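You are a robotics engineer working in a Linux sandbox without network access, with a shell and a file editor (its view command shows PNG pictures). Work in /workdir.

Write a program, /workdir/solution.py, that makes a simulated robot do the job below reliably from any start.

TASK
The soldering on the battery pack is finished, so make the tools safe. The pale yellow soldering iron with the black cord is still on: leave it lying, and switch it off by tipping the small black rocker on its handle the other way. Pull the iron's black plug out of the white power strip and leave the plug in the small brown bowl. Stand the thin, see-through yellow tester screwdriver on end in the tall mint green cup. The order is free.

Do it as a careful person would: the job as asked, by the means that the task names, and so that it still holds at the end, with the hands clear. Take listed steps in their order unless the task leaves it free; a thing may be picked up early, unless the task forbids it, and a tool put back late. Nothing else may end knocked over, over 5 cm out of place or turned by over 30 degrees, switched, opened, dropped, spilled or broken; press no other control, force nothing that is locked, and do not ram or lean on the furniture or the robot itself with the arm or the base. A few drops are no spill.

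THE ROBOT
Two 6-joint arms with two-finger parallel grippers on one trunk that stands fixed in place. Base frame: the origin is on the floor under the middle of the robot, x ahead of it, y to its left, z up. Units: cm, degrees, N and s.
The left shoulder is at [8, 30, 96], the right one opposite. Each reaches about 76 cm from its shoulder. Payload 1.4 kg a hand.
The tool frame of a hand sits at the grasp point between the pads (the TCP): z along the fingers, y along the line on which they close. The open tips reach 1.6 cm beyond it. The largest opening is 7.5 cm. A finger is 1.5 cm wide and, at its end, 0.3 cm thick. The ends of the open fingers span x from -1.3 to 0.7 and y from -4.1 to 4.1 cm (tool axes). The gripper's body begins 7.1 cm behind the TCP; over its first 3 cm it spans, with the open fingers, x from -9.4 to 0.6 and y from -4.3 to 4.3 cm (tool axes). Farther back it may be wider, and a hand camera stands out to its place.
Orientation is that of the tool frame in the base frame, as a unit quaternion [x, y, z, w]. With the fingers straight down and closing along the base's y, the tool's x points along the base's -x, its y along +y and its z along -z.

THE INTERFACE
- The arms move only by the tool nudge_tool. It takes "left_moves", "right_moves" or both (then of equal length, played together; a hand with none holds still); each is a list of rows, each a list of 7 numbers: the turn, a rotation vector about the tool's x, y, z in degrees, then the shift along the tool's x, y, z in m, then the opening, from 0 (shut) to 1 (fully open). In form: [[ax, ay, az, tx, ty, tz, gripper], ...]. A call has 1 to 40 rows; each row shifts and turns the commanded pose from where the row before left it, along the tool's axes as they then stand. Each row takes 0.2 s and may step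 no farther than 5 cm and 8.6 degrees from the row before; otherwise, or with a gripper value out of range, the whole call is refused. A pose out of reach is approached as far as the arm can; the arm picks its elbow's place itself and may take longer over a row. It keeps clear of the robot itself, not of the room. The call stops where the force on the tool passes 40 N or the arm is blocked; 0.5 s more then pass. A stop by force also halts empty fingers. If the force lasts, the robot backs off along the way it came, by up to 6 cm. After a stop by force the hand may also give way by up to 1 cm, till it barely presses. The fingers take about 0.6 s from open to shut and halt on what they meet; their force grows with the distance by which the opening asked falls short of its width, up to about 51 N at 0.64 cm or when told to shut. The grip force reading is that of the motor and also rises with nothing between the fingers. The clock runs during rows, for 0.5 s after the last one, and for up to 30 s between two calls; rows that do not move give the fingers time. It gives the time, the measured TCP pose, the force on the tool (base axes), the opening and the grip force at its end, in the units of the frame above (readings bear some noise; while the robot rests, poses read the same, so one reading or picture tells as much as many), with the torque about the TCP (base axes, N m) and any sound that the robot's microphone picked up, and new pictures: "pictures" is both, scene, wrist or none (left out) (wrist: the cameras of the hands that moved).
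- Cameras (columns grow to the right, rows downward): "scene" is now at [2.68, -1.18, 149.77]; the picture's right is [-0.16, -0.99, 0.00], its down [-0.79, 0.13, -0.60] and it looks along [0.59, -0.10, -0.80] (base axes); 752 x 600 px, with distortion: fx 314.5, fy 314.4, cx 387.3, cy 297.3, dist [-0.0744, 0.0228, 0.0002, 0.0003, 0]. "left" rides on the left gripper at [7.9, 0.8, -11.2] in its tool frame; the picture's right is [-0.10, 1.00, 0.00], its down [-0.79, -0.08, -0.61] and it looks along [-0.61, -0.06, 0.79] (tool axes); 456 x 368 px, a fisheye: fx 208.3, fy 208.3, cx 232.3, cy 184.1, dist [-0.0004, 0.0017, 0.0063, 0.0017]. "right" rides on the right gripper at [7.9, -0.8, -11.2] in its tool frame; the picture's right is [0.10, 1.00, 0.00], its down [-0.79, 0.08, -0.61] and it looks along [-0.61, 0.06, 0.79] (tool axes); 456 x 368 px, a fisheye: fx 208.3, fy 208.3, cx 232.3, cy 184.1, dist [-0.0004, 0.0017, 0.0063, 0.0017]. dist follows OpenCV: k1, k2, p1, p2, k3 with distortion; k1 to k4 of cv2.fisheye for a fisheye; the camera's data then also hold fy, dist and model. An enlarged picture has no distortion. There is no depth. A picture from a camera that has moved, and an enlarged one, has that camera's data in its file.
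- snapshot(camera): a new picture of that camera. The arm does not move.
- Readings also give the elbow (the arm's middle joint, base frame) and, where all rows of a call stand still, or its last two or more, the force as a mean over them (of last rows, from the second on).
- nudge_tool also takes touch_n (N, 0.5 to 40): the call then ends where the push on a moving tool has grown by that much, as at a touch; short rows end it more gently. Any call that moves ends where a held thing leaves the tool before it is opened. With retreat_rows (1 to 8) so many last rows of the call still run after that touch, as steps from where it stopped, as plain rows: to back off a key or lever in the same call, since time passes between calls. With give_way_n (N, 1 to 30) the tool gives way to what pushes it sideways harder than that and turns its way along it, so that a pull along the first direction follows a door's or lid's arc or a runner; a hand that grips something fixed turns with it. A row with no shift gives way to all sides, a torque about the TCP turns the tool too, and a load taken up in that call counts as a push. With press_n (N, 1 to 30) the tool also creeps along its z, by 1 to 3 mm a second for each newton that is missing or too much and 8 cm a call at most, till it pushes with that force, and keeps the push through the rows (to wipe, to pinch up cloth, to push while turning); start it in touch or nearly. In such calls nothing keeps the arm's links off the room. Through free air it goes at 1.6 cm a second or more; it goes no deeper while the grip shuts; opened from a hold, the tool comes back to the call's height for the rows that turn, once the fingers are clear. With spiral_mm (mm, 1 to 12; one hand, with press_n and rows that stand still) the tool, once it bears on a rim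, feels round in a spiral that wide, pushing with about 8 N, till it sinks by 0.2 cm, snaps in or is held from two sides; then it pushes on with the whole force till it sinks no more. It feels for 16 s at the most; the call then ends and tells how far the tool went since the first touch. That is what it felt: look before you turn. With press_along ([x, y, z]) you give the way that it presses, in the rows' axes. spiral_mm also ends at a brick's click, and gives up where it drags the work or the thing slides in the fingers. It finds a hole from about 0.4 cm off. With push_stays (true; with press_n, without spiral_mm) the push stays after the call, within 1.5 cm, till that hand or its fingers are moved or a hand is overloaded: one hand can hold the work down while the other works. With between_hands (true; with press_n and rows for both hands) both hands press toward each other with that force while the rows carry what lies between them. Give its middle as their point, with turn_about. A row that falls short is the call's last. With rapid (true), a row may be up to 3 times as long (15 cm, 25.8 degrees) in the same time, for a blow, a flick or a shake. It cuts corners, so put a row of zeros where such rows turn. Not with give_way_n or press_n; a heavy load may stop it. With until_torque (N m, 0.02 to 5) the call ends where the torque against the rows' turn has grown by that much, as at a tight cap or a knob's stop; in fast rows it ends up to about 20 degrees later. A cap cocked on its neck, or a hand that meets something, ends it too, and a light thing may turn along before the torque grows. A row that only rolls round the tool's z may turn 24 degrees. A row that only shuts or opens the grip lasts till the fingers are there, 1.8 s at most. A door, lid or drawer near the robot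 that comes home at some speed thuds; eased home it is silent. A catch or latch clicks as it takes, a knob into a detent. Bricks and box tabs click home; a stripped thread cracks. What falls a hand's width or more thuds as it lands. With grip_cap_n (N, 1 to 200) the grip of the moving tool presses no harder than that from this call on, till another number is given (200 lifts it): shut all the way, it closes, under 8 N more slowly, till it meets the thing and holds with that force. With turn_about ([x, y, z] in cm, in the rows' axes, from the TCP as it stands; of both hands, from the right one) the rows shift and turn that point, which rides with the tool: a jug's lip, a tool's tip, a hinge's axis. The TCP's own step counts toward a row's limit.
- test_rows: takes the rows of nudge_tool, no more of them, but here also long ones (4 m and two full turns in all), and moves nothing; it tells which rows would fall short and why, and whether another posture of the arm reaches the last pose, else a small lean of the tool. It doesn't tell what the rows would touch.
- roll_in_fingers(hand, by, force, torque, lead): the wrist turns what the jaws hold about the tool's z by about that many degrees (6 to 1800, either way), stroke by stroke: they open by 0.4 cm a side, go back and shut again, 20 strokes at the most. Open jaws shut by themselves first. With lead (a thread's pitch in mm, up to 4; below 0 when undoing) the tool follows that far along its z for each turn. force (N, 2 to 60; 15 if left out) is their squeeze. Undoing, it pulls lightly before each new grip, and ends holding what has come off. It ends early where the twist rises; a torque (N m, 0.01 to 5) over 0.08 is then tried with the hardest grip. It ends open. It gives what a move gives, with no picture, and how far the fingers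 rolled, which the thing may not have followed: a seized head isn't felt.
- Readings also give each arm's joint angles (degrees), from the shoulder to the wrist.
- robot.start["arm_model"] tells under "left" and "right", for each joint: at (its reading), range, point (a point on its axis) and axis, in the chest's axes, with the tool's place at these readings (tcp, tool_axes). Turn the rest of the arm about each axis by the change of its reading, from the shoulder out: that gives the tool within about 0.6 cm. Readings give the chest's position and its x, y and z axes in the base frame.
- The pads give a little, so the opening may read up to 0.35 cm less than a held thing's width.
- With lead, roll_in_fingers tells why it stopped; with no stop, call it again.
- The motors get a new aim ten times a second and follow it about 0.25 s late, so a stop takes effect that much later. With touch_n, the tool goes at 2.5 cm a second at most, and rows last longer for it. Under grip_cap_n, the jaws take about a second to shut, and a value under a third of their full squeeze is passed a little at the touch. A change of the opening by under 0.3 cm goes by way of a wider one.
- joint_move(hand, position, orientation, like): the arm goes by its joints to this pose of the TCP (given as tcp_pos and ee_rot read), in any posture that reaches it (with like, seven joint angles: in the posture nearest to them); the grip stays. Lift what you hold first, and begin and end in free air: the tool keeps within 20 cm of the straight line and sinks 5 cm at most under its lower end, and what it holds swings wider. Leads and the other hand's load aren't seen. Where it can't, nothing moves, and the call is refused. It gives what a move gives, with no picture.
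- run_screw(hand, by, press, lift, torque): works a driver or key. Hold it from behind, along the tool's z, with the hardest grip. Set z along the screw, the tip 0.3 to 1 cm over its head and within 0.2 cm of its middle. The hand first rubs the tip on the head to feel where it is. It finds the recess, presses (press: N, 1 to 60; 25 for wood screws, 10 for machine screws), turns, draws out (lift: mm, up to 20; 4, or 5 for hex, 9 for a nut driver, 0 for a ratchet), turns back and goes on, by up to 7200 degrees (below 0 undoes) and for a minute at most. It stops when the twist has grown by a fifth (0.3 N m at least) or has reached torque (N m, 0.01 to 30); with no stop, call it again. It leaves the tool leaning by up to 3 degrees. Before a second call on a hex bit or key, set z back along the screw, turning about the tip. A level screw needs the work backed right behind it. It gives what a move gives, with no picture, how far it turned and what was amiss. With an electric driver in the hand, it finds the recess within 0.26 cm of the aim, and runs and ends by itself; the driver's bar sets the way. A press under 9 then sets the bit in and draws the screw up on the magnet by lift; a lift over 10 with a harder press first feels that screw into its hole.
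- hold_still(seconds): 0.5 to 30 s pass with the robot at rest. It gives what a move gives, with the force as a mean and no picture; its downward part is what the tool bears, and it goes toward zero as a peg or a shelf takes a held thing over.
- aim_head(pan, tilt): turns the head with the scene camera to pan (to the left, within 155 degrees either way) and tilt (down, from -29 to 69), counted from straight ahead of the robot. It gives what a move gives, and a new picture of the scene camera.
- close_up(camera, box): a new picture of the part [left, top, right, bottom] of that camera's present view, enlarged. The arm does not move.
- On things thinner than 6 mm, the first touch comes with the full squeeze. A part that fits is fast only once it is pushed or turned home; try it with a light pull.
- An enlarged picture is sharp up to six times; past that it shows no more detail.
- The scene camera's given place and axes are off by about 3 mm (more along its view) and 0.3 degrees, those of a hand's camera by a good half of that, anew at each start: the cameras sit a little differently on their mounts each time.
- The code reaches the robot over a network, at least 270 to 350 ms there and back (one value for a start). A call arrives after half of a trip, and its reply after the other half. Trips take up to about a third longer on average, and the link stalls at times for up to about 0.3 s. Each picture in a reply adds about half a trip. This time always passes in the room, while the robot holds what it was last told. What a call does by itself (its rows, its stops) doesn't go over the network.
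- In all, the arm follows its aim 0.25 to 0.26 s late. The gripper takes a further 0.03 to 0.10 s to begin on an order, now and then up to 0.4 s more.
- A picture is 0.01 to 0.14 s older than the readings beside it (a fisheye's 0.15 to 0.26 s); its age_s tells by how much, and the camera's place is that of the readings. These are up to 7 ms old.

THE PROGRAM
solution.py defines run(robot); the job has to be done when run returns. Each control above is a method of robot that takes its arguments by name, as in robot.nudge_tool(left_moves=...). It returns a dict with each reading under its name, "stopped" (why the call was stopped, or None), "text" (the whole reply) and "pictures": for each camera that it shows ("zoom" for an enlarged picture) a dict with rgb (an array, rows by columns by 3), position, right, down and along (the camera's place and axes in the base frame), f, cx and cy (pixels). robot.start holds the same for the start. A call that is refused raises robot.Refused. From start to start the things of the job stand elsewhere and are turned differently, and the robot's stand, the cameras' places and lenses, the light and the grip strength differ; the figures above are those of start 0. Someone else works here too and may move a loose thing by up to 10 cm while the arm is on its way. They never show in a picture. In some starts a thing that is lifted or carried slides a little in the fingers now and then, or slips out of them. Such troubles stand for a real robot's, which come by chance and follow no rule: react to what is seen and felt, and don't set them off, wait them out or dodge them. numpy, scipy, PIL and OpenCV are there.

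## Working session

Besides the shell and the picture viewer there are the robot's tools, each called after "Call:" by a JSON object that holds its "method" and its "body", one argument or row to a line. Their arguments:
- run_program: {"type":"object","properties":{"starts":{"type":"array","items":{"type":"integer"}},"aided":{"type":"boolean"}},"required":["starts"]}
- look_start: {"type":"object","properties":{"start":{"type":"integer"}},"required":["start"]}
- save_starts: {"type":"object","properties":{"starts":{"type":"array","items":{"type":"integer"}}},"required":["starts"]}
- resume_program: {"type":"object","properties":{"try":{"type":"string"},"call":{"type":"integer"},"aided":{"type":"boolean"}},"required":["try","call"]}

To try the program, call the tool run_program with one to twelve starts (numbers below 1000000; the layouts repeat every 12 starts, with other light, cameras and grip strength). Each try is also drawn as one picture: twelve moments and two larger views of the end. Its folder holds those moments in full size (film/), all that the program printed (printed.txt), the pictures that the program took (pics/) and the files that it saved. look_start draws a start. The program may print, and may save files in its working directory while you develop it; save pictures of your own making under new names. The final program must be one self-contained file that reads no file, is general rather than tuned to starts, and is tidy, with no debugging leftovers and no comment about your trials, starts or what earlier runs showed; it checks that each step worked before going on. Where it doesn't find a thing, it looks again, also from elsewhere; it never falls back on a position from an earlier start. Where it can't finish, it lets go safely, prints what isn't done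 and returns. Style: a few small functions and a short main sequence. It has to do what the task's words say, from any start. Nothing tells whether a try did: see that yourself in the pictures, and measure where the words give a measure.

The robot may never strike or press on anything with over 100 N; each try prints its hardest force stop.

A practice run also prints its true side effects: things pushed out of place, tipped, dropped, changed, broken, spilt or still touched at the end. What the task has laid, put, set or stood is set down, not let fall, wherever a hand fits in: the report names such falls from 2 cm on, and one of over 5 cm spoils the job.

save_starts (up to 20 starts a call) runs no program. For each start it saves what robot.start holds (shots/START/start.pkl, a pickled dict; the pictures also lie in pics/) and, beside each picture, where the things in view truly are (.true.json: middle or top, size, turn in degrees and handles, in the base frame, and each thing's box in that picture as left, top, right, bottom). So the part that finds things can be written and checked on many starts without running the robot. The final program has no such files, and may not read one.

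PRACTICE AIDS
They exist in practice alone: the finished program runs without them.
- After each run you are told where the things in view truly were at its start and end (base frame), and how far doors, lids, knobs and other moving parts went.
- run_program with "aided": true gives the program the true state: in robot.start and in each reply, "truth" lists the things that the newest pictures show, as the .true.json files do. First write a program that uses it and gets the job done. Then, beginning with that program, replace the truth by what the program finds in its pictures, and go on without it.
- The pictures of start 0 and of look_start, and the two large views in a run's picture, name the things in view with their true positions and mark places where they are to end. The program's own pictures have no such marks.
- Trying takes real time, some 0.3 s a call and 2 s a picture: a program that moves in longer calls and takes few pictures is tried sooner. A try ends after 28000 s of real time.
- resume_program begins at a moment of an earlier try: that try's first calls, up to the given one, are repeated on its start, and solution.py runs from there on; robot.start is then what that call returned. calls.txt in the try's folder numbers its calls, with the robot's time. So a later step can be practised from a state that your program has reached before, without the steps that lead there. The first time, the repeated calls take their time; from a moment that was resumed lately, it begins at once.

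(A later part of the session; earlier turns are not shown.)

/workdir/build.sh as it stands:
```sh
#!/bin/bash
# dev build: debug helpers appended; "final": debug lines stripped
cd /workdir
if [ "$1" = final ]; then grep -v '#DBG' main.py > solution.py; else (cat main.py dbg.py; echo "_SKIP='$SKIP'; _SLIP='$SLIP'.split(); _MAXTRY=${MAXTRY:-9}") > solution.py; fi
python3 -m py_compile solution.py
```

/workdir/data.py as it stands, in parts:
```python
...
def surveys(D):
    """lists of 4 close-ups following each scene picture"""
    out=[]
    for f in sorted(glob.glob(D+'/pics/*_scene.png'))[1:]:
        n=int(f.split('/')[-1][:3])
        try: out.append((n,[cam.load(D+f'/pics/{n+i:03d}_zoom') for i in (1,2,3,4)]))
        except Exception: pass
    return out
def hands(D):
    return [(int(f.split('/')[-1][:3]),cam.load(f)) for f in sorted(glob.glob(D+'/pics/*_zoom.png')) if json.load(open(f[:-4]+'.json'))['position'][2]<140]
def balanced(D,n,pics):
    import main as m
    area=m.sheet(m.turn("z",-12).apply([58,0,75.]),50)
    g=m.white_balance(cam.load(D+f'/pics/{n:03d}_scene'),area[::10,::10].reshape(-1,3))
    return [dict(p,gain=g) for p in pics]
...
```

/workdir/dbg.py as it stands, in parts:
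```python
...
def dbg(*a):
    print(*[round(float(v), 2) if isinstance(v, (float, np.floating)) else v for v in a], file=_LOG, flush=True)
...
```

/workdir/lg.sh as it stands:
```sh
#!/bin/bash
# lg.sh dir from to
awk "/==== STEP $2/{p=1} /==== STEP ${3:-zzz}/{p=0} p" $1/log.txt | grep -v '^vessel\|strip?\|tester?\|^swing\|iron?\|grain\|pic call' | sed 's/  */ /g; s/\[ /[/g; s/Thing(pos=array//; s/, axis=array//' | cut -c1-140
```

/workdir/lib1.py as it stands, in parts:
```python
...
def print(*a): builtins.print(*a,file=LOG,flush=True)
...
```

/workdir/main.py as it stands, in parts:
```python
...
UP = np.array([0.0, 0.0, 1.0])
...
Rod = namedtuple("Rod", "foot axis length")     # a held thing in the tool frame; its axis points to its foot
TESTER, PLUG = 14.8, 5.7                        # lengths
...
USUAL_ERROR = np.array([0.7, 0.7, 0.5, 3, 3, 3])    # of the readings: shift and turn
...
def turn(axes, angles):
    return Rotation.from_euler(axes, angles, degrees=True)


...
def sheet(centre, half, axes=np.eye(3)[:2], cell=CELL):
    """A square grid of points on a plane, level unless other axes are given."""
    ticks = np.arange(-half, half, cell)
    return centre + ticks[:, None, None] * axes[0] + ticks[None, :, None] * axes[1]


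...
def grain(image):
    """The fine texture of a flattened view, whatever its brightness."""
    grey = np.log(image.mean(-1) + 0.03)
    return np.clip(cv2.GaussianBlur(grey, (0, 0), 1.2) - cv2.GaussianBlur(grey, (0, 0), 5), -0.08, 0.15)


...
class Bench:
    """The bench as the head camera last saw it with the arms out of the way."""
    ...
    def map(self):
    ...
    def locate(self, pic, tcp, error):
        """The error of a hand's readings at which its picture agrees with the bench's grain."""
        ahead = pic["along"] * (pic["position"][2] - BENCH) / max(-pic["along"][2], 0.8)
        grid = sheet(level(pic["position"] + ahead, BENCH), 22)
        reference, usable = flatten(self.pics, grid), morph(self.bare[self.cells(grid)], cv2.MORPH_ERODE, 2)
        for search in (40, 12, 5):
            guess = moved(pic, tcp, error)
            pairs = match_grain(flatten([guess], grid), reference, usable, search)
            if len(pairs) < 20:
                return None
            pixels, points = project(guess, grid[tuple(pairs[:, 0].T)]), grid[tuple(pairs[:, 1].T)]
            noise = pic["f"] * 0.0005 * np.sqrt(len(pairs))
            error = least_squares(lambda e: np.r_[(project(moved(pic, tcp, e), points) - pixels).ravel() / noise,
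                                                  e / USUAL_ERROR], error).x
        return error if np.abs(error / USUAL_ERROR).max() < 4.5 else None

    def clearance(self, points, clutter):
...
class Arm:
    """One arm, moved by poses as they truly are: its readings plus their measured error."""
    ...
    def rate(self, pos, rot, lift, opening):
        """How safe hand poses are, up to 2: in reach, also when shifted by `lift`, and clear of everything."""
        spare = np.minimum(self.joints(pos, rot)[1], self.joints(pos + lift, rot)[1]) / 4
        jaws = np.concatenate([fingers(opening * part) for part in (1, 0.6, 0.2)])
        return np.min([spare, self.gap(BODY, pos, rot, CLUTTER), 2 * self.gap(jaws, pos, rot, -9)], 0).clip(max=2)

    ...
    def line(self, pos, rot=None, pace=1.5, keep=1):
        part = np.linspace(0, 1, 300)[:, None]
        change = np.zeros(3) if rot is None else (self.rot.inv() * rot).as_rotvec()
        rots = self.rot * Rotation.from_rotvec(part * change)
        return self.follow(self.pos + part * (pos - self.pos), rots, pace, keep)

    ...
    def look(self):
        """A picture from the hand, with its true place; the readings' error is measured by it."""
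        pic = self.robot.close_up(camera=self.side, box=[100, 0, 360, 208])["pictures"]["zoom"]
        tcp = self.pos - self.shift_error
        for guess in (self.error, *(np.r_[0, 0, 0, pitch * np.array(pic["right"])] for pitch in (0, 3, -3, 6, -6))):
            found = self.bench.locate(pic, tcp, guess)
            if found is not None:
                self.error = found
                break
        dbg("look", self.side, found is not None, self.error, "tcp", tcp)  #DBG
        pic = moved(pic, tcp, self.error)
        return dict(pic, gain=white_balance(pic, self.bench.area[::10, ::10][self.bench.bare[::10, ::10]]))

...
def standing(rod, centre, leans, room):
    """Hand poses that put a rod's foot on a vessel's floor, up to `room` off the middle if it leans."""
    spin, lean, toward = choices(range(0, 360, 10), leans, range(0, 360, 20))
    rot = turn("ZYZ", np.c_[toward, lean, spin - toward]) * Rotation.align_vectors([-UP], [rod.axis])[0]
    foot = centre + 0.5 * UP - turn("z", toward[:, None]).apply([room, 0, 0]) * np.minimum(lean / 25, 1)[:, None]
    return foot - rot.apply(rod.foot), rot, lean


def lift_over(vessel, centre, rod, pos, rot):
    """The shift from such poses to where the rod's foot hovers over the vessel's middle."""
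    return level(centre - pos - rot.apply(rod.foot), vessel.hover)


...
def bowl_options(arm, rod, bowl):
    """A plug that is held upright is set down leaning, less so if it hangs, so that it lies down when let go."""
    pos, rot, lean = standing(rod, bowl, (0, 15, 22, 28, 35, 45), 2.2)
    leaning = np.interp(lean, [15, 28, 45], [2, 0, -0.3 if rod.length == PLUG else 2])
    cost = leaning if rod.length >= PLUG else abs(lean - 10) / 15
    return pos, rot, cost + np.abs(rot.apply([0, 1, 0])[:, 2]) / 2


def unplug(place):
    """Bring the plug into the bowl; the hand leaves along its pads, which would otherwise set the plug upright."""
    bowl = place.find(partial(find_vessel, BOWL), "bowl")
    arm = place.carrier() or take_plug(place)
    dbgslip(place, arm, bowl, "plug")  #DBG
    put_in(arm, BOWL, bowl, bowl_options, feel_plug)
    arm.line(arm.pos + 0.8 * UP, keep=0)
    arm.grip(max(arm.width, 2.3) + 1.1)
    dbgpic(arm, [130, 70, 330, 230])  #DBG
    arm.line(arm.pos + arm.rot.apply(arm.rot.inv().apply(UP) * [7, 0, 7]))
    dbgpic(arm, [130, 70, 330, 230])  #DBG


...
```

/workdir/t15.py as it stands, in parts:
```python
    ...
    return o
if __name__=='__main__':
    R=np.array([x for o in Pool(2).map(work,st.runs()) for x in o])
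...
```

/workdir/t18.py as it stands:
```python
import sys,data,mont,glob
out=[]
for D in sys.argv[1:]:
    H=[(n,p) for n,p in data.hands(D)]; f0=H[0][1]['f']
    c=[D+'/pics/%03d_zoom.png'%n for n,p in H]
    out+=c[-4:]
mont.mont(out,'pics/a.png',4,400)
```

```bash
cd /workdir && for s in 6112 220; do echo == $s; ./lg.sh runs/037_start$s unplug | cut -c1-150 | awk '/pop/{p=1} p' | awk '/in bowl/{print; exit} {print}'; done; echo == 231; ./lg.sh runs/037_start231 unplug | cut -c1-150 | awk '/SETBACK/{print; exit} {print}' | tail -12; python3 t18.py runs/037_start6112 runs/037_start220 runs/037_start256
```

```text
== 6112
 mv 43.3 r 21 [69.36 -35.05 87.66] F [-1.9 -0.5 -3.2] w 2.2 heard: pop
best right [67.75 -20.29 78.26] -13.45 30.9 [7.83 66.12 36.88 44.91 11.38 65.19] 2.0 0.28
 mv 48.7 r 22 [67.47 -22.52 86.91] F [1.4 0.2 0.3] w 2.2 
look right True [-0.07 -0.05 -0.92 -1.48 3.28 2.17] tcp [67.24 -23.14 87.91]
RECHECK [67.67 -21.21 75. ]
held Rod(foot=array([1.86, 0.06, 2.45])([0.67, 0. , 0.74]), length=5.7) Rod(foot=array([1.86, 0.06, 2.45]), axis=array([0.67, 0. , 0.74]), l
 mv 51.9 r 3 [67.23 -22.48 85.83] F [-10.6 -1.3 -0.7] w 2.2 
 mv 54.0 r 6 [67.8 -20.46 82.04] F [-8.6 -2.4 1.3] w 2.2 
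 mv 55.6 r 4 [67.75 -20.25 79.03] F [4.7 -0.6 0.8] w 2.2 
 mv 56.9 r 2 [67.97 -20.18 78.8 ] F [6.8 0.7 1.3] w 2.2 
 mv 58.2 r 2 [67.91 -20.19 78.55] F [-8.6 -0.9 0.9] w 2.2 
 mv 60.2 r 3 [67.74 -20.25 79.04] F [-6.5 -2.3 -0.9] w 2.2 
 mv 62.4 r 5 [67.91 -20.24 78.91] F [6.7 1.5 -0.3] w 3.39 
 mv 65.6 r 8 [66.1 -21.34 84.53] F [-7.3 -1.1 -1.9] w 3.39 
 mv 67.8 r 4 [66.17 -21.22 87.67] F [-10.3 -1.4 -2.3] w 3.39 
 mv 71.7 r 15 [39.04 -21.71 101.84] F [3.5 -0.4 2.3] w 3.39 
 mv 76.8 r 21 [16.77 -59.23 101.14] F [2.4 -1.1 0.4] w 3.39 
FOUND bowl [67.8 -21.24 75. ]
in bowl [(8.940800000000001, 2.3513027671913)]
== 220
 mv 43.4 r 22 [68.17 -35.43 89.16] F [-9.1 1.8 -2.5] w 2.18 heard: pop
best right [66.31 -21.17 78.26] -1.79 31.19 [5.08 64.2 42.01 39.42 3.75 65.94] 2.0 0.2
 mv 49.0 r 23 [65.83 -23.47 86.52] F [-14.7 -0.8 -2.3] w 2.18 
look right True [-1.28 0.02 -1.09 -1.72 3.34 1.83] tcp [67.25 -23.87 87.65]
RECHECK [66.24 -21.68 75. ]
held Rod(foot=array([2.1 , -0.04, 2.53])([0.67, 0. , 0.74]), length=5.7) Rod(foot=array([2.1 , -0.04, 2.53]), axis=array([0.67, 0. , 0.74]),
 mv 51.7 r 2 [66.03 -23.38 86.52] F [5.4 0.2 -0.2] w 2.18 
 mv 53.9 r 7 [66.27 -21.08 81.92] F [-5.2 -1.5 1.4] w 2.18 
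 mv 55.5 r 4 [66.48 -21.06 79.56] F [-0.3 -1. 1. ] w 2.18 
 mv 56.9 r 3 [66.51 -21.12 78.49] F [3.5 0.4 1.1] w 2.18 
 mv 58.7 r 3 [66.33 -21.13 78.8 ] F [-7. -0.5 -0.3] w 2.18 
 mv 60.7 r 5 [66.48 -21.15 78.97] F [2. 0.2 -0.5] w 3.37 
 mv 63.6 r 8 [64.4 -22.51 83.9 ] F [5.3 0.8 -1.1] w 3.37 
 mv 65.8 r 5 [64.48 -22.49 87.12] F [-1.2 0.3 -1.4] w 3.37 
 mv 69.5 r 14 [38.26 -23.56 101.66] F [2. -0.3 1.6] w 3.37 
 mv 74.5 r 21 [15.48 -59.4 100.98] F [2.4 -3.1 0.8] w 3.37 
FOUND bowl [66.32 -21.58 75. ]
in bowl [(12.473600000000001, 0.4637438937889442)]
== 231
 mv 21.7 r 17 [36.53 -36.48 102.14] F [3. 0.1 2.3] w 5.02 
 mv 26.0 r 17 [69.75 -40.55 88.28] F [-13.9 1.7 -1.1] w 5.02 
look right True [1.8 -1.91 -0.07 3.72 0.78 4.41] tcp [69.75 -40.55 88.28]
best right [70.17 -40.35 79.96] 0.0 42.0 [-7.17 63.21 43.62 30.13 0.84 -4.51] 2.0 0.21
 mv 30.0 r 6 [70.33 -40.43 83.99] F [7.2 -1.4 0.6] w 5.02 
look right True [1.97 -0.16 0.1 -0.36 5.05 0.07] tcp [68.53 -38.52 84.06]
best right [70.28 -40.35 80. ] 0.0 38.0 [-10.75 64.48 41.26 31.74 -7.54 -7.61] 2.0 0.19
 mv 33.2 r 5 [70.53 -39.97 83.93] F [-1.8 0.1 1.4] w 5.02 
 mv 35.1 r 5 [70.44 -40.27 80.92] F [-8.3 1.9 1.7] w 5.02 
 mv 36.6 r 3 [70.36 -40.34 80.28] F [0.2 0. 2.2] w 5.02 
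 mv 38.7 r 5 [70.14 -40.61 80.44] F [0.5 0.5 2.8] w 0.08 
SETBACK unplug the fingers missed it
```

View /workdir/pics/a.png

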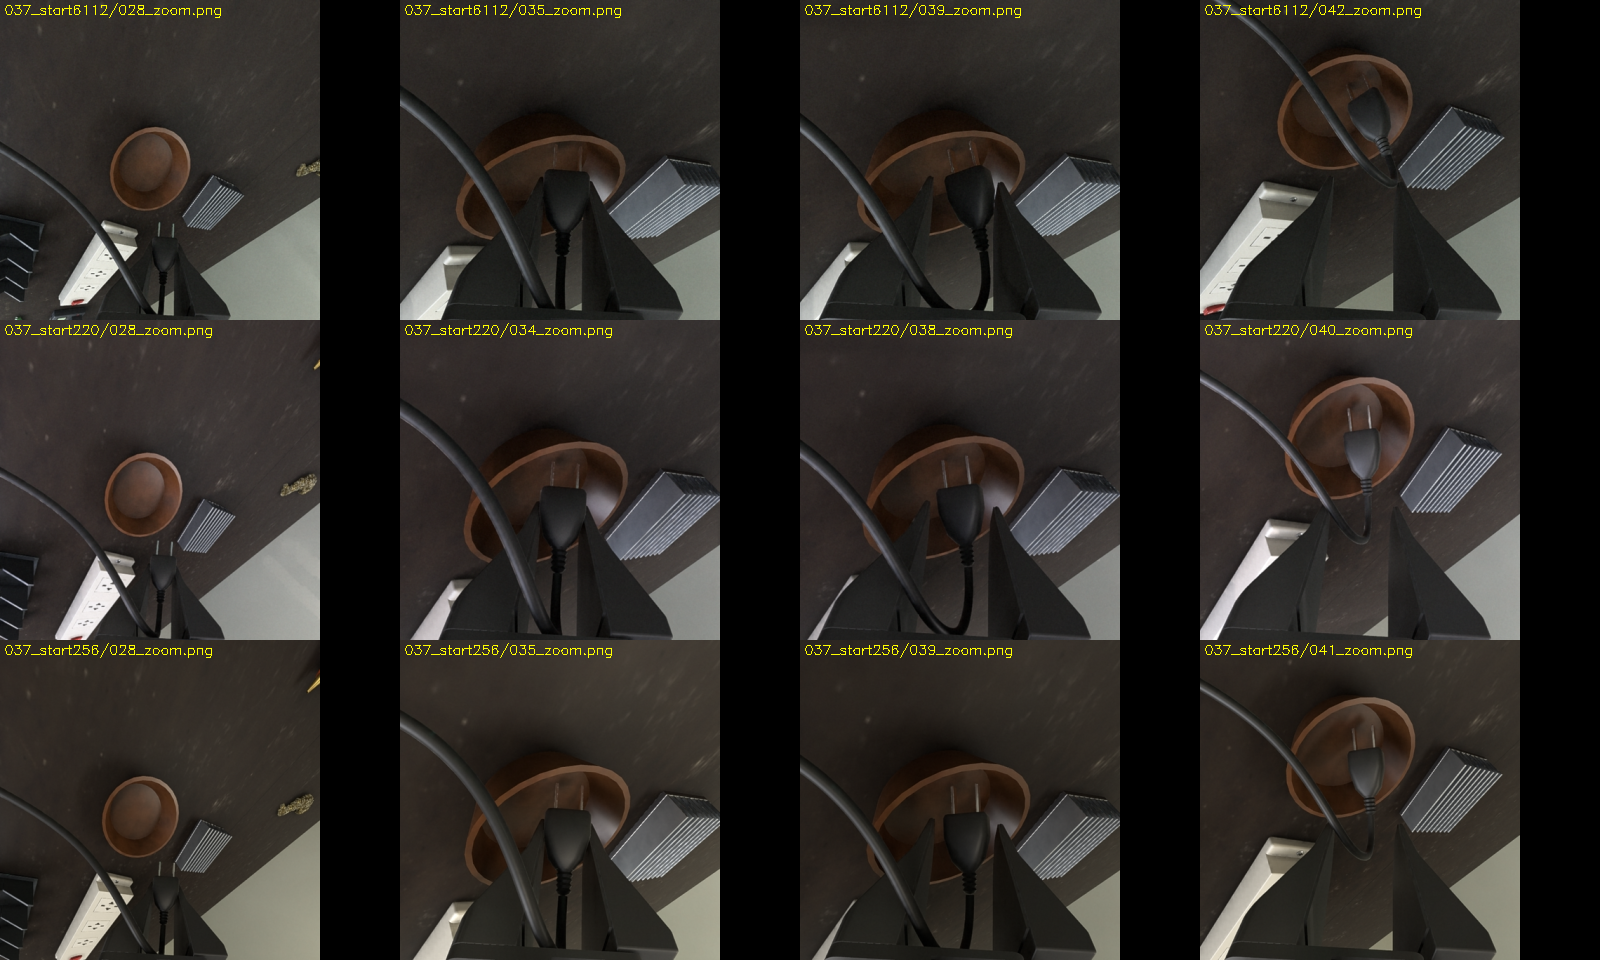

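```bash
cd /workdir && grep -n "grain\|^look\|pic call" runs/037_start231/log.txt | cut -c1-120 | head -40; echo; grep "grain\|^look" runs/036_start231/log.txt | cut -c1-120 | head; echo; echo "final match counts per look:"; grep -h -B1 "^look .* True" runs/0{15,17,18,19,22,23,35,36,37}*/log.txt | grep "grain 5" | awk '{print $3}' | sort -n | head -40 | tr '\n' ' '; grep -h "^look" runs/0{15,17,18,19,22,23,35,36,37}*/log.txt | awk '{print $3}' | sort | uniq -c; cat data.py
```

```text
18:  pic call 11
19:  grain 40 17
20:  grain 40 17
21:  grain 5 20
22:look right True [ 1.8  -1.91 -0.07  3.72  0.78  4.41] tcp [ 69.75 -40.55  88.28]
25:  pic call 13
26:  grain 5 26
27:look right True [ 1.97 -0.16  0.1  -0.36  5.05  0.07] tcp [ 68.53 -38.52  84.06]
33:  pic call 18
58:  pic call 31
59:  grain 40 19
60:  grain 12 14
61:  grain 12 11
62:  grain 5 382
63:look right True [ 0.24 -0.39  0.88  1.17 -3.67  1.43] tcp [ 68.39 -40.46  88.32]
66:  pic call 33
67:  grain 5 211
68:look right True [ 0.16 -0.37  0.94  1.2  -3.5   1.35] tcp [ 70.05 -40.13  84.11]
74:  pic call 38
79:  pic call 41
80:  grain 5 428
81:look right True [ 0.06 -0.6   0.94  1.48 -3.62  1.19] tcp [ 69.62 -30.86  85.65]
89:  pic call 46
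92:  pic call 49
94:  pic call 51

  grain 12 17
  grain 12 17
  grain 12 12
  grain 5 459
look right True [ 0.18 -0.37  0.89  1.06 -3.57  1.19] tcp [ 69.82 -40.58  88.49]
  grain 5 200
look right True [ 0.21 -0.46  0.91  1.3  -3.78  1.47] tcp [ 70.06 -40.17  84.24]
  grain 5 496
look right True [ 0.03 -0.58  0.9   1.44 -3.76  1.12] tcp [ 69.69 -30.97  86.02]

final match counts per look:
20 26 27 28 29 32 33 34 36 37 40 45 51 56 57 57 58 58 59 63 63 65 65 66 67 68 68 71 71 72 73 75 75 76 77 78 79 79 80 80      30 False
    557 True
import glob,json,re,numpy as np,cam
def surveys(D):
    """lists of 4 close-ups following each scene picture"""
    out=[]
    for f in sorted(glob.glob(D+'/pics/*_scene.png'))[1:]:
        n=int(f.split('/')[-1][:3])
        try: out.append((n,[cam.load(D+f'/pics/{n+i:03d}_zoom') for i in (1,2,3,4)]))
        except Exception: pass
    return out
def hands(D):
    return [(int(f.split('/')[-1][:3]),cam.load(f)) for f in sorted(glob.glob(D+'/pics/*_zoom.png')) if json.load(open(f[:-4]+'.json'))['position'][2]<140]
def balanced(D,n,pics):
    import main as m
    area=m.sheet(m.turn("z",-12).apply([58,0,75.]),50)
    g=m.white_balance(cam.load(D+f'/pics/{n:03d}_scene'),area[::10,::10].reshape(-1,3))
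    return [dict(p,gain=g) for p in pics]
def truth(D,name,before=None):
    t=open(D+'/log.txt').read()
    if before and before in t: t=t[:t.index(before)]
    return [np.array(eval(x),float) for x in re.findall(r'TRUE %s (\([^)]*\))'%name,t)]
```

```bash
cd /workdir && cat > t19.py <<'E'
import glob,re,numpy as np
np.set_printoptions(precision=1,suppress=True,linewidth=200)
for f in sorted(glob.glob('runs/0*/log.txt')):
    if int(f[5:8])<15: continue
    L=open(f).read().split('\n'); looks=[]
    for i,l in enumerate(L):
        m=re.match(r'look (\w+) (True|False) \[(.*?)\] tcp \[(.*?)\]',l)
        if m:
            g=re.match(r'\s+grain (\d+) (\d+)',L[i-1]); n=int(g[2]) if g and m[2]=='True' else 0
            looks.append((m[1],n,np.array(m[3].split(),float),np.array(m[4].split(),float)))
    for k,(s,n,e,t) in enumerate(looks):
        if 0<n<64:
            nb=[x for x in looks if x[0]==s and x[1]>=64]
            o=min(nb,key=lambda x:np.linalg.norm(x[3]-t)) if nb else None
            print(f[5:-8],k,n,t,'diff',None if o is None else (e-o[2]),None if o is None else round(np.linalg.norm(o[3]-t)))
    F=[(k,t) for k,(s,n,e,t) in enumerate(looks) if n==0]
    if F: print('   fail',f[5:-8],[(k,t.round().tolist()) for k,t in F])
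E
python3 t19.py
```

```text
015_start150 2 33 [ 74.7 -45.2  88.2] diff [ 0.7  0.3 -0.2 -0.2  1.3 -0.6] 9
015_start150 5 58 [ 74.4 -35.7  89.2] diff [ 0.6  0.1 -0.  -0.6  1.1 -0.3] 2
   fail 015_start150 [(3, [74.0, -45.0, 85.0])]
015_start151 3 63 [ 74.2 -45.3  85.3] diff [-0.   0.  -0.   0.1 -0.2  0.1] 3
   fail 015_start151 [(8, [65.0, -33.0, 88.0])]
   fail 015_start153 [(4, [74.0, -39.0, 88.0]), (5, [74.0, -39.0, 85.0])]
   fail 015_start155 [(7, [60.0, -2.0, 102.0])]
017_start156 3 57 [ 70.  -32.6  79.4] diff [ 0.   0.1 -0.1  0.3 -0.7  0.1] 5
017_start157 5 57 [ 68.6 -36.9  80.2] diff [-0.  -0.1  0.   0.  -0.1  0.2] 3
   fail 017_start159 [(3, [72.0, -36.0, 79.0]), (5, [72.0, -34.0, 79.0]), (7, [74.0, -33.0, 79.0])]
   fail 017_start160 [(3, [73.0, -25.0, 80.0])]
017_start162 1 40 [ 74.3 -45.7  85. ] diff [-0.  -0.1 -0.1 -0.1 -0.1  0. ] 3
   fail 017_start162 [(2, [76.0, -42.0, 85.0]), (3, [77.0, -42.0, 81.0]), (5, [79.0, -43.0, 82.0]), (6, [77.0, -40.0, 83.0]), (7, [77.0, -40.0, 81.0]), (9, [77.0, -38.0, 81.0])]
   fail 017_start166 [(2, [71.0, -35.0, 83.0]), (3, [71.0, -35.0, 79.0])]
018_start171 3 63 [ 70.8 -41.4  83.1] diff [ 0.  -0.  -0.  -0.   0.1  0.2] 2
018_start174 1 58 [ 74.4 -45.6  85.5] diff [-0.  -0.1 -0.  -0.  -0.  -0.1] 3
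   fail 018_start174 [(3, [75.0, -37.0, 83.0])]
018_start175 0 32 [ 74.6 -46.8  88. ] diff [ 0.2  0.   0.1 -0.2  0.3 -0.4] 5
018_start175 1 37 [ 73.9 -45.4  84.2] diff [ 0.  -0.  -0.  -0.3 -0.  -0.3] 2
018_start175 2 28 [ 76.1 -45.1  86.2] diff [ 0.   0.   0.1 -0.3  0.3 -0.3] 4
   fail 018_start177 [(0, [74.0, -41.0, 88.0]), (2, [77.0, -41.0, 86.0]), (6, [76.0, -34.0, 88.0]), (8, [76.0, -34.0, 86.0])]
019_start180 2 36 [36.2 10.1 84.7] diff [ 0.1 -0.1  0.1 -0.4 -1.4  0.5] 13
019_start180 3 29 [35.9 10.4 80.2] diff [ 0.6 -0.4  0.3 -0.4 -0.7 -0. ] 14
022_start195 3 51 [ 70.1 -39.9  83.7] diff [ 0.2 -0.1 -0.1  0.1 -0.   0.7] 5
022_start198 2 27 [ 73.7 -44.9  88.1] diff [-1.1  0.  -0.2  1.5 -1.7  0.9] 8
   fail 022_start198 [(3, [75.0, -45.0, 86.0])]
   fail 022_start203 [(7, [60.0, -2.0, 102.0])]
023_start208 5 45 [45.4 18.8 79.8] diff [ 0.2  0.1  0.1  0.4  1.2 -0.4] 5
   fail 023_start210 [(1, [75.0, -46.0, 85.0])]
036_start198 1 59 [ 74.1 -45.4  85.9] diff [-0.  -0.1  0.1 -0.1  0.3 -0.3] 2
036_start220 0 34 [ 68.  -35.8  88.5] diff [ 0.  -0.2  0.1  0.3 -0.3 -0.4] 3
036_start222 1 56 [ 74.7 -45.3  86.1] diff [ 0.1  0.1  0.   0.1  0.3 -0.2] 2
   fail 036_start234 [(1, [74.0, -46.0, 85.0])]
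   fail 036_start6117 [(0, [74.0, -40.0, 88.0])]
037_start231 0 20 [ 69.8 -40.5  88.3] diff [ 1.6 -1.5 -0.9  2.6  4.5  3. ] 1
037_start231 1 26 [ 68.5 -38.5  84.1] diff [ 1.8  0.2 -0.8 -1.6  8.6 -1.3] 2
   fail 037_start246 [(1, [74.0, -45.0, 86.0])]
   fail 037_start258 [(1, [74.0, -46.0, 86.0]), (3, [74.0, -45.0, 85.0])]
```

```bash
cd /workdir && python3 - <<'E'
s=open('main.py').read()
def rep(a,b,n=1):
    global s
    assert s.count(a)==n,(a,s.count(a))
    s=s.replace(a,b)
rep('''        """The error of a hand's readings at which its picture agrees with the bench's grain."""''',
'''        """In how many places a hand's picture agrees with the bench's grain, and at which error of the readings."""''')
rep('''            if len(pairs) < 20:
                return None
            pixels''','''            if len(pairs) < 20:
                return 0, error
            pixels''')
rep('''        return error if np.abs(error / USUAL_ERROR).max() < 4.5 else None
''','''        return len(pairs) if np.abs(error / USUAL_ERROR).max() < 4.5 else 0, error
''')
rep('''        tcp = self.pos - self.shift_error
        for guess in (self.error, *(np.r_[0, 0, 0, pitch * np.array(pic["right"])] for pitch in (0, 3, -3, 6, -6))):
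            found = self.bench.locate(pic, tcp, guess)
            if found is not None:
                self.error = found
                break
        dbg("look", self.side, found is not None, self.error, "tcp", tcp)  #DBG
''','''        tcp, fits = self.pos - self.shift_error, [(24, self.error)]
        for guess in (self.error, *(np.r_[0, 0, 0, pitch * np.array(pic["right"])] for pitch in (0, 3, -3, 6, -6))):
            fits.append(self.bench.locate(pic, tcp, guess))
            if fits[-1][0] > 80:
                break
        self.error = max(fits, key=lambda fit: fit[0])[1]
        dbg("look", self.side, [fit[0] for fit in fits[1:]], self.error, "tcp", tcp)  #DBG
''')
open('main.py','w').write(s)
E
cat > t20.py <<'E'
import data, main as m, numpy as np, cv2, re, sys, cam, time
from multiprocessing import Pool
np.set_printoptions(precision=1,suppress=True,linewidth=200)
m.dbg=lambda *a:None; m.dbgimg=lambda *a:None
cv2.setNumThreads(1)
def work(a):
    D,k=a; D='runs/'+D
    T=[np.array(x.split(),float) for x in re.findall(r'^look .* tcp \[(.*?)\]',open(D+'/log.txt').read(),re.M)]
    H=data.hands(D); H=[(n,p) for n,p in H if abs(p['f']/H[0][1]['f']-1)<0.02]
    n,pic=H[k]; s=[s for s in data.surveys(D) if s[0]<n][-1]
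    b=m.Bench(None); b.area=m.sheet(m.turn("z",-12).apply([58,0,75.]),50); b.pics=data.balanced(D,*s); b.map()
    out=f'{D[5:]} {k} {len(T)==len(H)}'
    for pitch in (0,3,-3,6,-6,1.5,-1.5,4.5,-4.5):
        c,e=b.locate(pic,T[k],np.r_[0,0,0,pitch*np.array(pic['right'])])
        out+=f' | {pitch}: {c} {e}' if c else ''
    return out
if __name__=='__main__':
    J=[('037_start231',0),('037_start231',1),('015_start150',2),('015_start150',3),('018_start175',0),('018_start175',2),('019_start180',2),('019_start180',3),('022_start198',2),('022_start198',3),('036_start220',0),('036_start234',1),('036_start6117',0),('037_start246',1),('037_start258',1),('018_start177',0),('022_start203',7),('015_start153',4)]
    for o in Pool(2).map(work,J): print(re.sub(r'\s+',' ',o)[:330])
E
time python3 t20.py
```

```text
037_start231 0 True | 3: 20 [ 1.8 -1.9 -0.1 3.7 0.8 4.4] | -3: 444 [ 0.1 -0.4 0.9 1.1 -3.6 1.3] | -6: 441 [ 0.2 -0.4 0.9 1.1 -3.5 1.3] | -1.5: 440 [ 0.1 -0.4 0.9 1.1 -3.6 1.3] | -4.5: 444 [ 0.2 -0.4 0.9 1.1 -3.6 1.3]
037_start231 1 True | 0: 21 [ 2.6 0.3 -0.6 -4.2 6.1 -3.2] | -3: 219 [ 0.4 -0.4 0.8 1.6 -3.4 1.5] | -6: 218 [ 0.3 -0.4 0.8 1.6 -3.5 1.5] | -1.5: 219 [ 0.3 -0.4 0.8 1.6 -3.5 1.5] | 4.5: 30 [ 0.1 -0.4 0.9 1.5 -4.9 0.9] | -4.5: 218 [ 0.3 -0.4 0.8 1.6 -3.5 1.5]
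015_start150 2 True | 3: 33 [ 0.7 0.3 -1.1 -1.9 3. 2.5] | 6: 42 [ 0.6 0.5 -1. -2.2 3.5 2.1] | 4.5: 36 [ 0.6 0.3 -0.9 -1.9 3.5 2.4]
015_start150 3 True
018_start175 0 True | 3: 32 [ 0.5 -1.3 -0.6 0.2 2. 1.6] | 1.5: 33 [ 0.4 -1.3 -0.6 0.1 2. 1.5] | 4.5: 32 [ 0.5 -1.3 -0.6 0.1 2. 1.6]
018_start175 2 True | 3: 28 [ 0.3 -1.4 -0.6 -0. 1.9 1.7] | 6: 27 [ 0.2 -1.5 -0.5 0.2 2.3 2.4] | 4.5: 24 [ 0.3 -1.4 -0.6 -0.1 1.9 1.8]
019_start180 2 True | 0: 36 [ 0.2 -0.6 -0.2 -1.3 -0.6 0.1] | 3: 36 [ 0.1 -0.5 -0.2 -2. -1.3 0. ] | 6: 37 [-0.1 -0.2 -0.5 -3.4 -1.1 1.1] | 1.5: 36 [ 0. -0.5 -0.1 -2.1 -2. 0.2] | -1.5: 37 [-0. -0.4 -0.3 -2.6 -1.6 0.4] | 4.5: 35 [-0.1 -0.4 -0.3 -2.5 -1.4 0.7] | -4.5: 39 [-0. -0.4 -0.2 -2.5 -1.9 0.4]
019_start180 3 True | 0: 30 [ 0.2 -0.3 -0.1 -3. -2.1 0.5] | 3: 28 [ 0.2 -0.3 -0.1 -2.6 -1.5 0.7] | -3: 30 [ 0.2 -0.3 -0.1 -2.8 -1.9 0.2] | 6: 24 [ 0.1 -0.4 -0.3 -2.1 -0.9 0.5] | 1.5: 27 [-0.5 -0.2 -0.6 -3.4 -2.4 1.8] | -1.5: 29 [ 0.1 -0.4 -0.1 -2.2 -1.6 0.6] | 4.5: 29 [-0.4 -0.3 -0.1 -2.6 -4.5 1.8] | -4.5: 29 [ 0.2 -0.4 -0.1 -2.
022_start198 2 True | 3: 158 [-0.6 0.1 -0.8 -1.8 3.2 2.8] | 6: 156 [-0.6 0.1 -0.8 -1.8 3.2 2.8] | 4.5: 158 [-0.6 0.1 -0.8 -1.8 3.2 2.7]
022_start198 3 True
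036_start220 0 True | 0: 34 [-1.4 0.3 -1. -0.9 3. 1.4] | 3: 510 [-1.4 0.3 -0.9 -1.1 3.3 1.9] | 6: 506 [-1.4 0.3 -0.9 -1.1 3.3 1.9] | 1.5: 506 [-1.4 0.3 -0.9 -1.1 3.3 1.9] | 4.5: 511 [-1.4 0.3 -0.9 -1.1 3.3 1.9]
036_start234 1 True
036_start6117 0 True
037_start246 1 True
037_start258 1 True
018_start177 0 True
022_start203 7 True
015_start153 4 True | 0: 167 [ 0.4 0.1 -1.3 1. 3.4 -1. ] | 3: 175 [ 0.4 0.1 -1.3 0.9 3.4 -1.1] | -3: 84 [ 0.4 0.1 -1.3 1. 3.4 -1.1] | 6: 171 [ 0.4 0.1 -1.3 0.9 3.5 -1.1] | 1.5: 173 [ 0.4 0.1 -1.3 1. 3.5 -1.1] | -1.5: 100 [ 0.3 0.1 -1.2 1. 3.5 -1.3] | 4.5: 174 [ 0.4 0.1 -1.3 0.9 3.5 -1.1] | -4.5: 126 [ 0.4 0.1 -1.3 0.9 3.5 -1.1]
real	0m57.093s
user	1m39.389s
sys	0m1.963s
```

```bash
cd /workdir && grep -n "fits" main.py | sed -n 1,20p | cut -c1-140 && cat > t21.py <<'E'
import data, main as m, numpy as np, cv2, re, sys, types
np.set_printoptions(precision=2,suppress=True,linewidth=200)
m.dbg=lambda *a:None; m.dbgimg=lambda *a:None
import warnings; warnings.filterwarnings("ignore")
for D in ('037_start6112','037_start220','037_start243','037_start246','037_start211','036_start226'):
    D='runs/'+D; log=open(D+'/log.txt').read()
    b=m.Bench(None); b.area=m.sheet(m.turn("z",-12).apply([58,0,75.]),50); b.pics=data.balanced(D,*data.surveys(D)[0]); b.map()
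    arm=m.Arm(types.SimpleNamespace(start={'right_tcp_pos':np.array([60,-30,90.]),'right_ee_rot':[0,1,0,0]}),'right',b)
    arm.error=np.array(re.findall(r'^look right True \[(.*?)\]',log,re.M)[-1].split(),float)
    f,a=re.findall(r'held Rod\(foot=array\((.*?)\), axis=array\((.*?)\)',log)[-1]; rod=m.Rod(np.array(eval(f)),np.array(eval(a)),m.PLUG)
    bowl=b.vessels[m.BOWL]; out=[]
    for room in (2.2,2.6):
        pos,rot,lean=m.standing(rod,bowl,(22,28,35,40,45),room)
        s=arm.rate(pos,rot,m.lift_over(m.BOWL,bowl,rod,pos,rot),3.4)
        out.append({int(l):round(float(s[lean==l].max()),2) for l in np.unique(lean)})
    print(D[9:],out)
E
python3 t21.py
```

```text
175:    grid, fits = level(area, BENCH + vessel.height), []
186:        fits.append((-fit.fun / (whole + len(points) + fit.fun), *fit.x))
187:    dbg("vessel", vessel.height, np.round(sorted(fits)[::-1][:3], 2).tolist())  #DBG
188:    return np.r_[max(fits)[1:], BENCH] if fits and max(fits)[0] > 0.8 else None
222:    grid, patch, fits = level(area, ROCKER), sheet(np.zeros(3), 1.24), [(0.68, None)]
236:                fits += read_rocker(pics, spot, axis if (spot - middle) @ axis > 0 else -axis)
237:    return max(fits, key=lambda fit: fit[0])[1]
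577:        tcp, fits = self.pos - self.shift_error, [(24, self.error)]
579:            fits.append(self.bench.locate(pic, tcp, guess))
580:            if fits[-1][0] > 80:
582:        self.error = max(fits, key=lambda fit: fit[0])[1]
583:        dbg("look", self.side, [fit[0] for fit in fits[1:]], self.error, "tcp", tcp)  #DBG
start6112 [{22: 2.0, 28: 2.0, 35: 1.83, 40: 1.42, 45: 0.51}, {22: 1.49, 28: 1.47, 35: 1.78, 40: 1.97, 45: 1.13}]
start220 [{22: 2.0, 28: 2.0, 35: 2.0, 40: 1.38, 45: 0.41}, {22: 1.76, 28: 1.77, 35: 2.0, 40: 1.81, 45: 0.86}]
start243 [{22: 2.0, 28: 1.78, 35: 1.31, 40: 1.23, 45: 0.76}, {22: 1.64, 28: 1.59, 35: 1.59, 40: 1.38, 45: 1.06}]
start246 [{22: 1.58, 28: 1.44, 35: 0.88, 40: 0.61, 45: 0.34}, {22: 1.64, 28: 1.48, 35: 1.12, 40: 0.79, 45: 0.52}]
start211 [{22: 2.0, 28: 2.0, 35: 2.0, 40: 2.0, 45: 1.28}, {22: 2.0, 28: 2.0, 35: 2.0, 40: 2.0, 45: 1.71}]
start226 [{22: 2.0, 28: 2.0, 35: 2.0, 40: 1.67, 45: 1.14}, {22: 1.93, 28: 1.71, 35: 2.0, 40: 1.72, 45: 1.54}]
```

```bash
cd /workdir && python3 - <<'E'
s=open('main.py').read()
def rep(a,b,n=1):
    global s
    assert s.count(a)==n,(a,s.count(a))
    s=s.replace(a,b)
rep('''(0, 15, 22, 28, 35, 45), 2.2)
    leaning = np.interp(lean, [15, 28, 45], [2, 0, -0.3 if rod.length == PLUG else 2])''','''(0, 15, 22, 28, 35, 40), 2.4)
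    leaning = np.interp(lean, [15, 28, 40], [2.4, 0.8, 0 if rod.length == PLUG else 2])''')
rep("arm.line(arm.pos + 0.8 * UP, keep=0)","arm.line(arm.pos + 0.4 * UP, keep=0)")
open('main.py','w').write(s)
E
SKIP="switch_off stow_tester" ./build.sh
```

```text
(no output)
```

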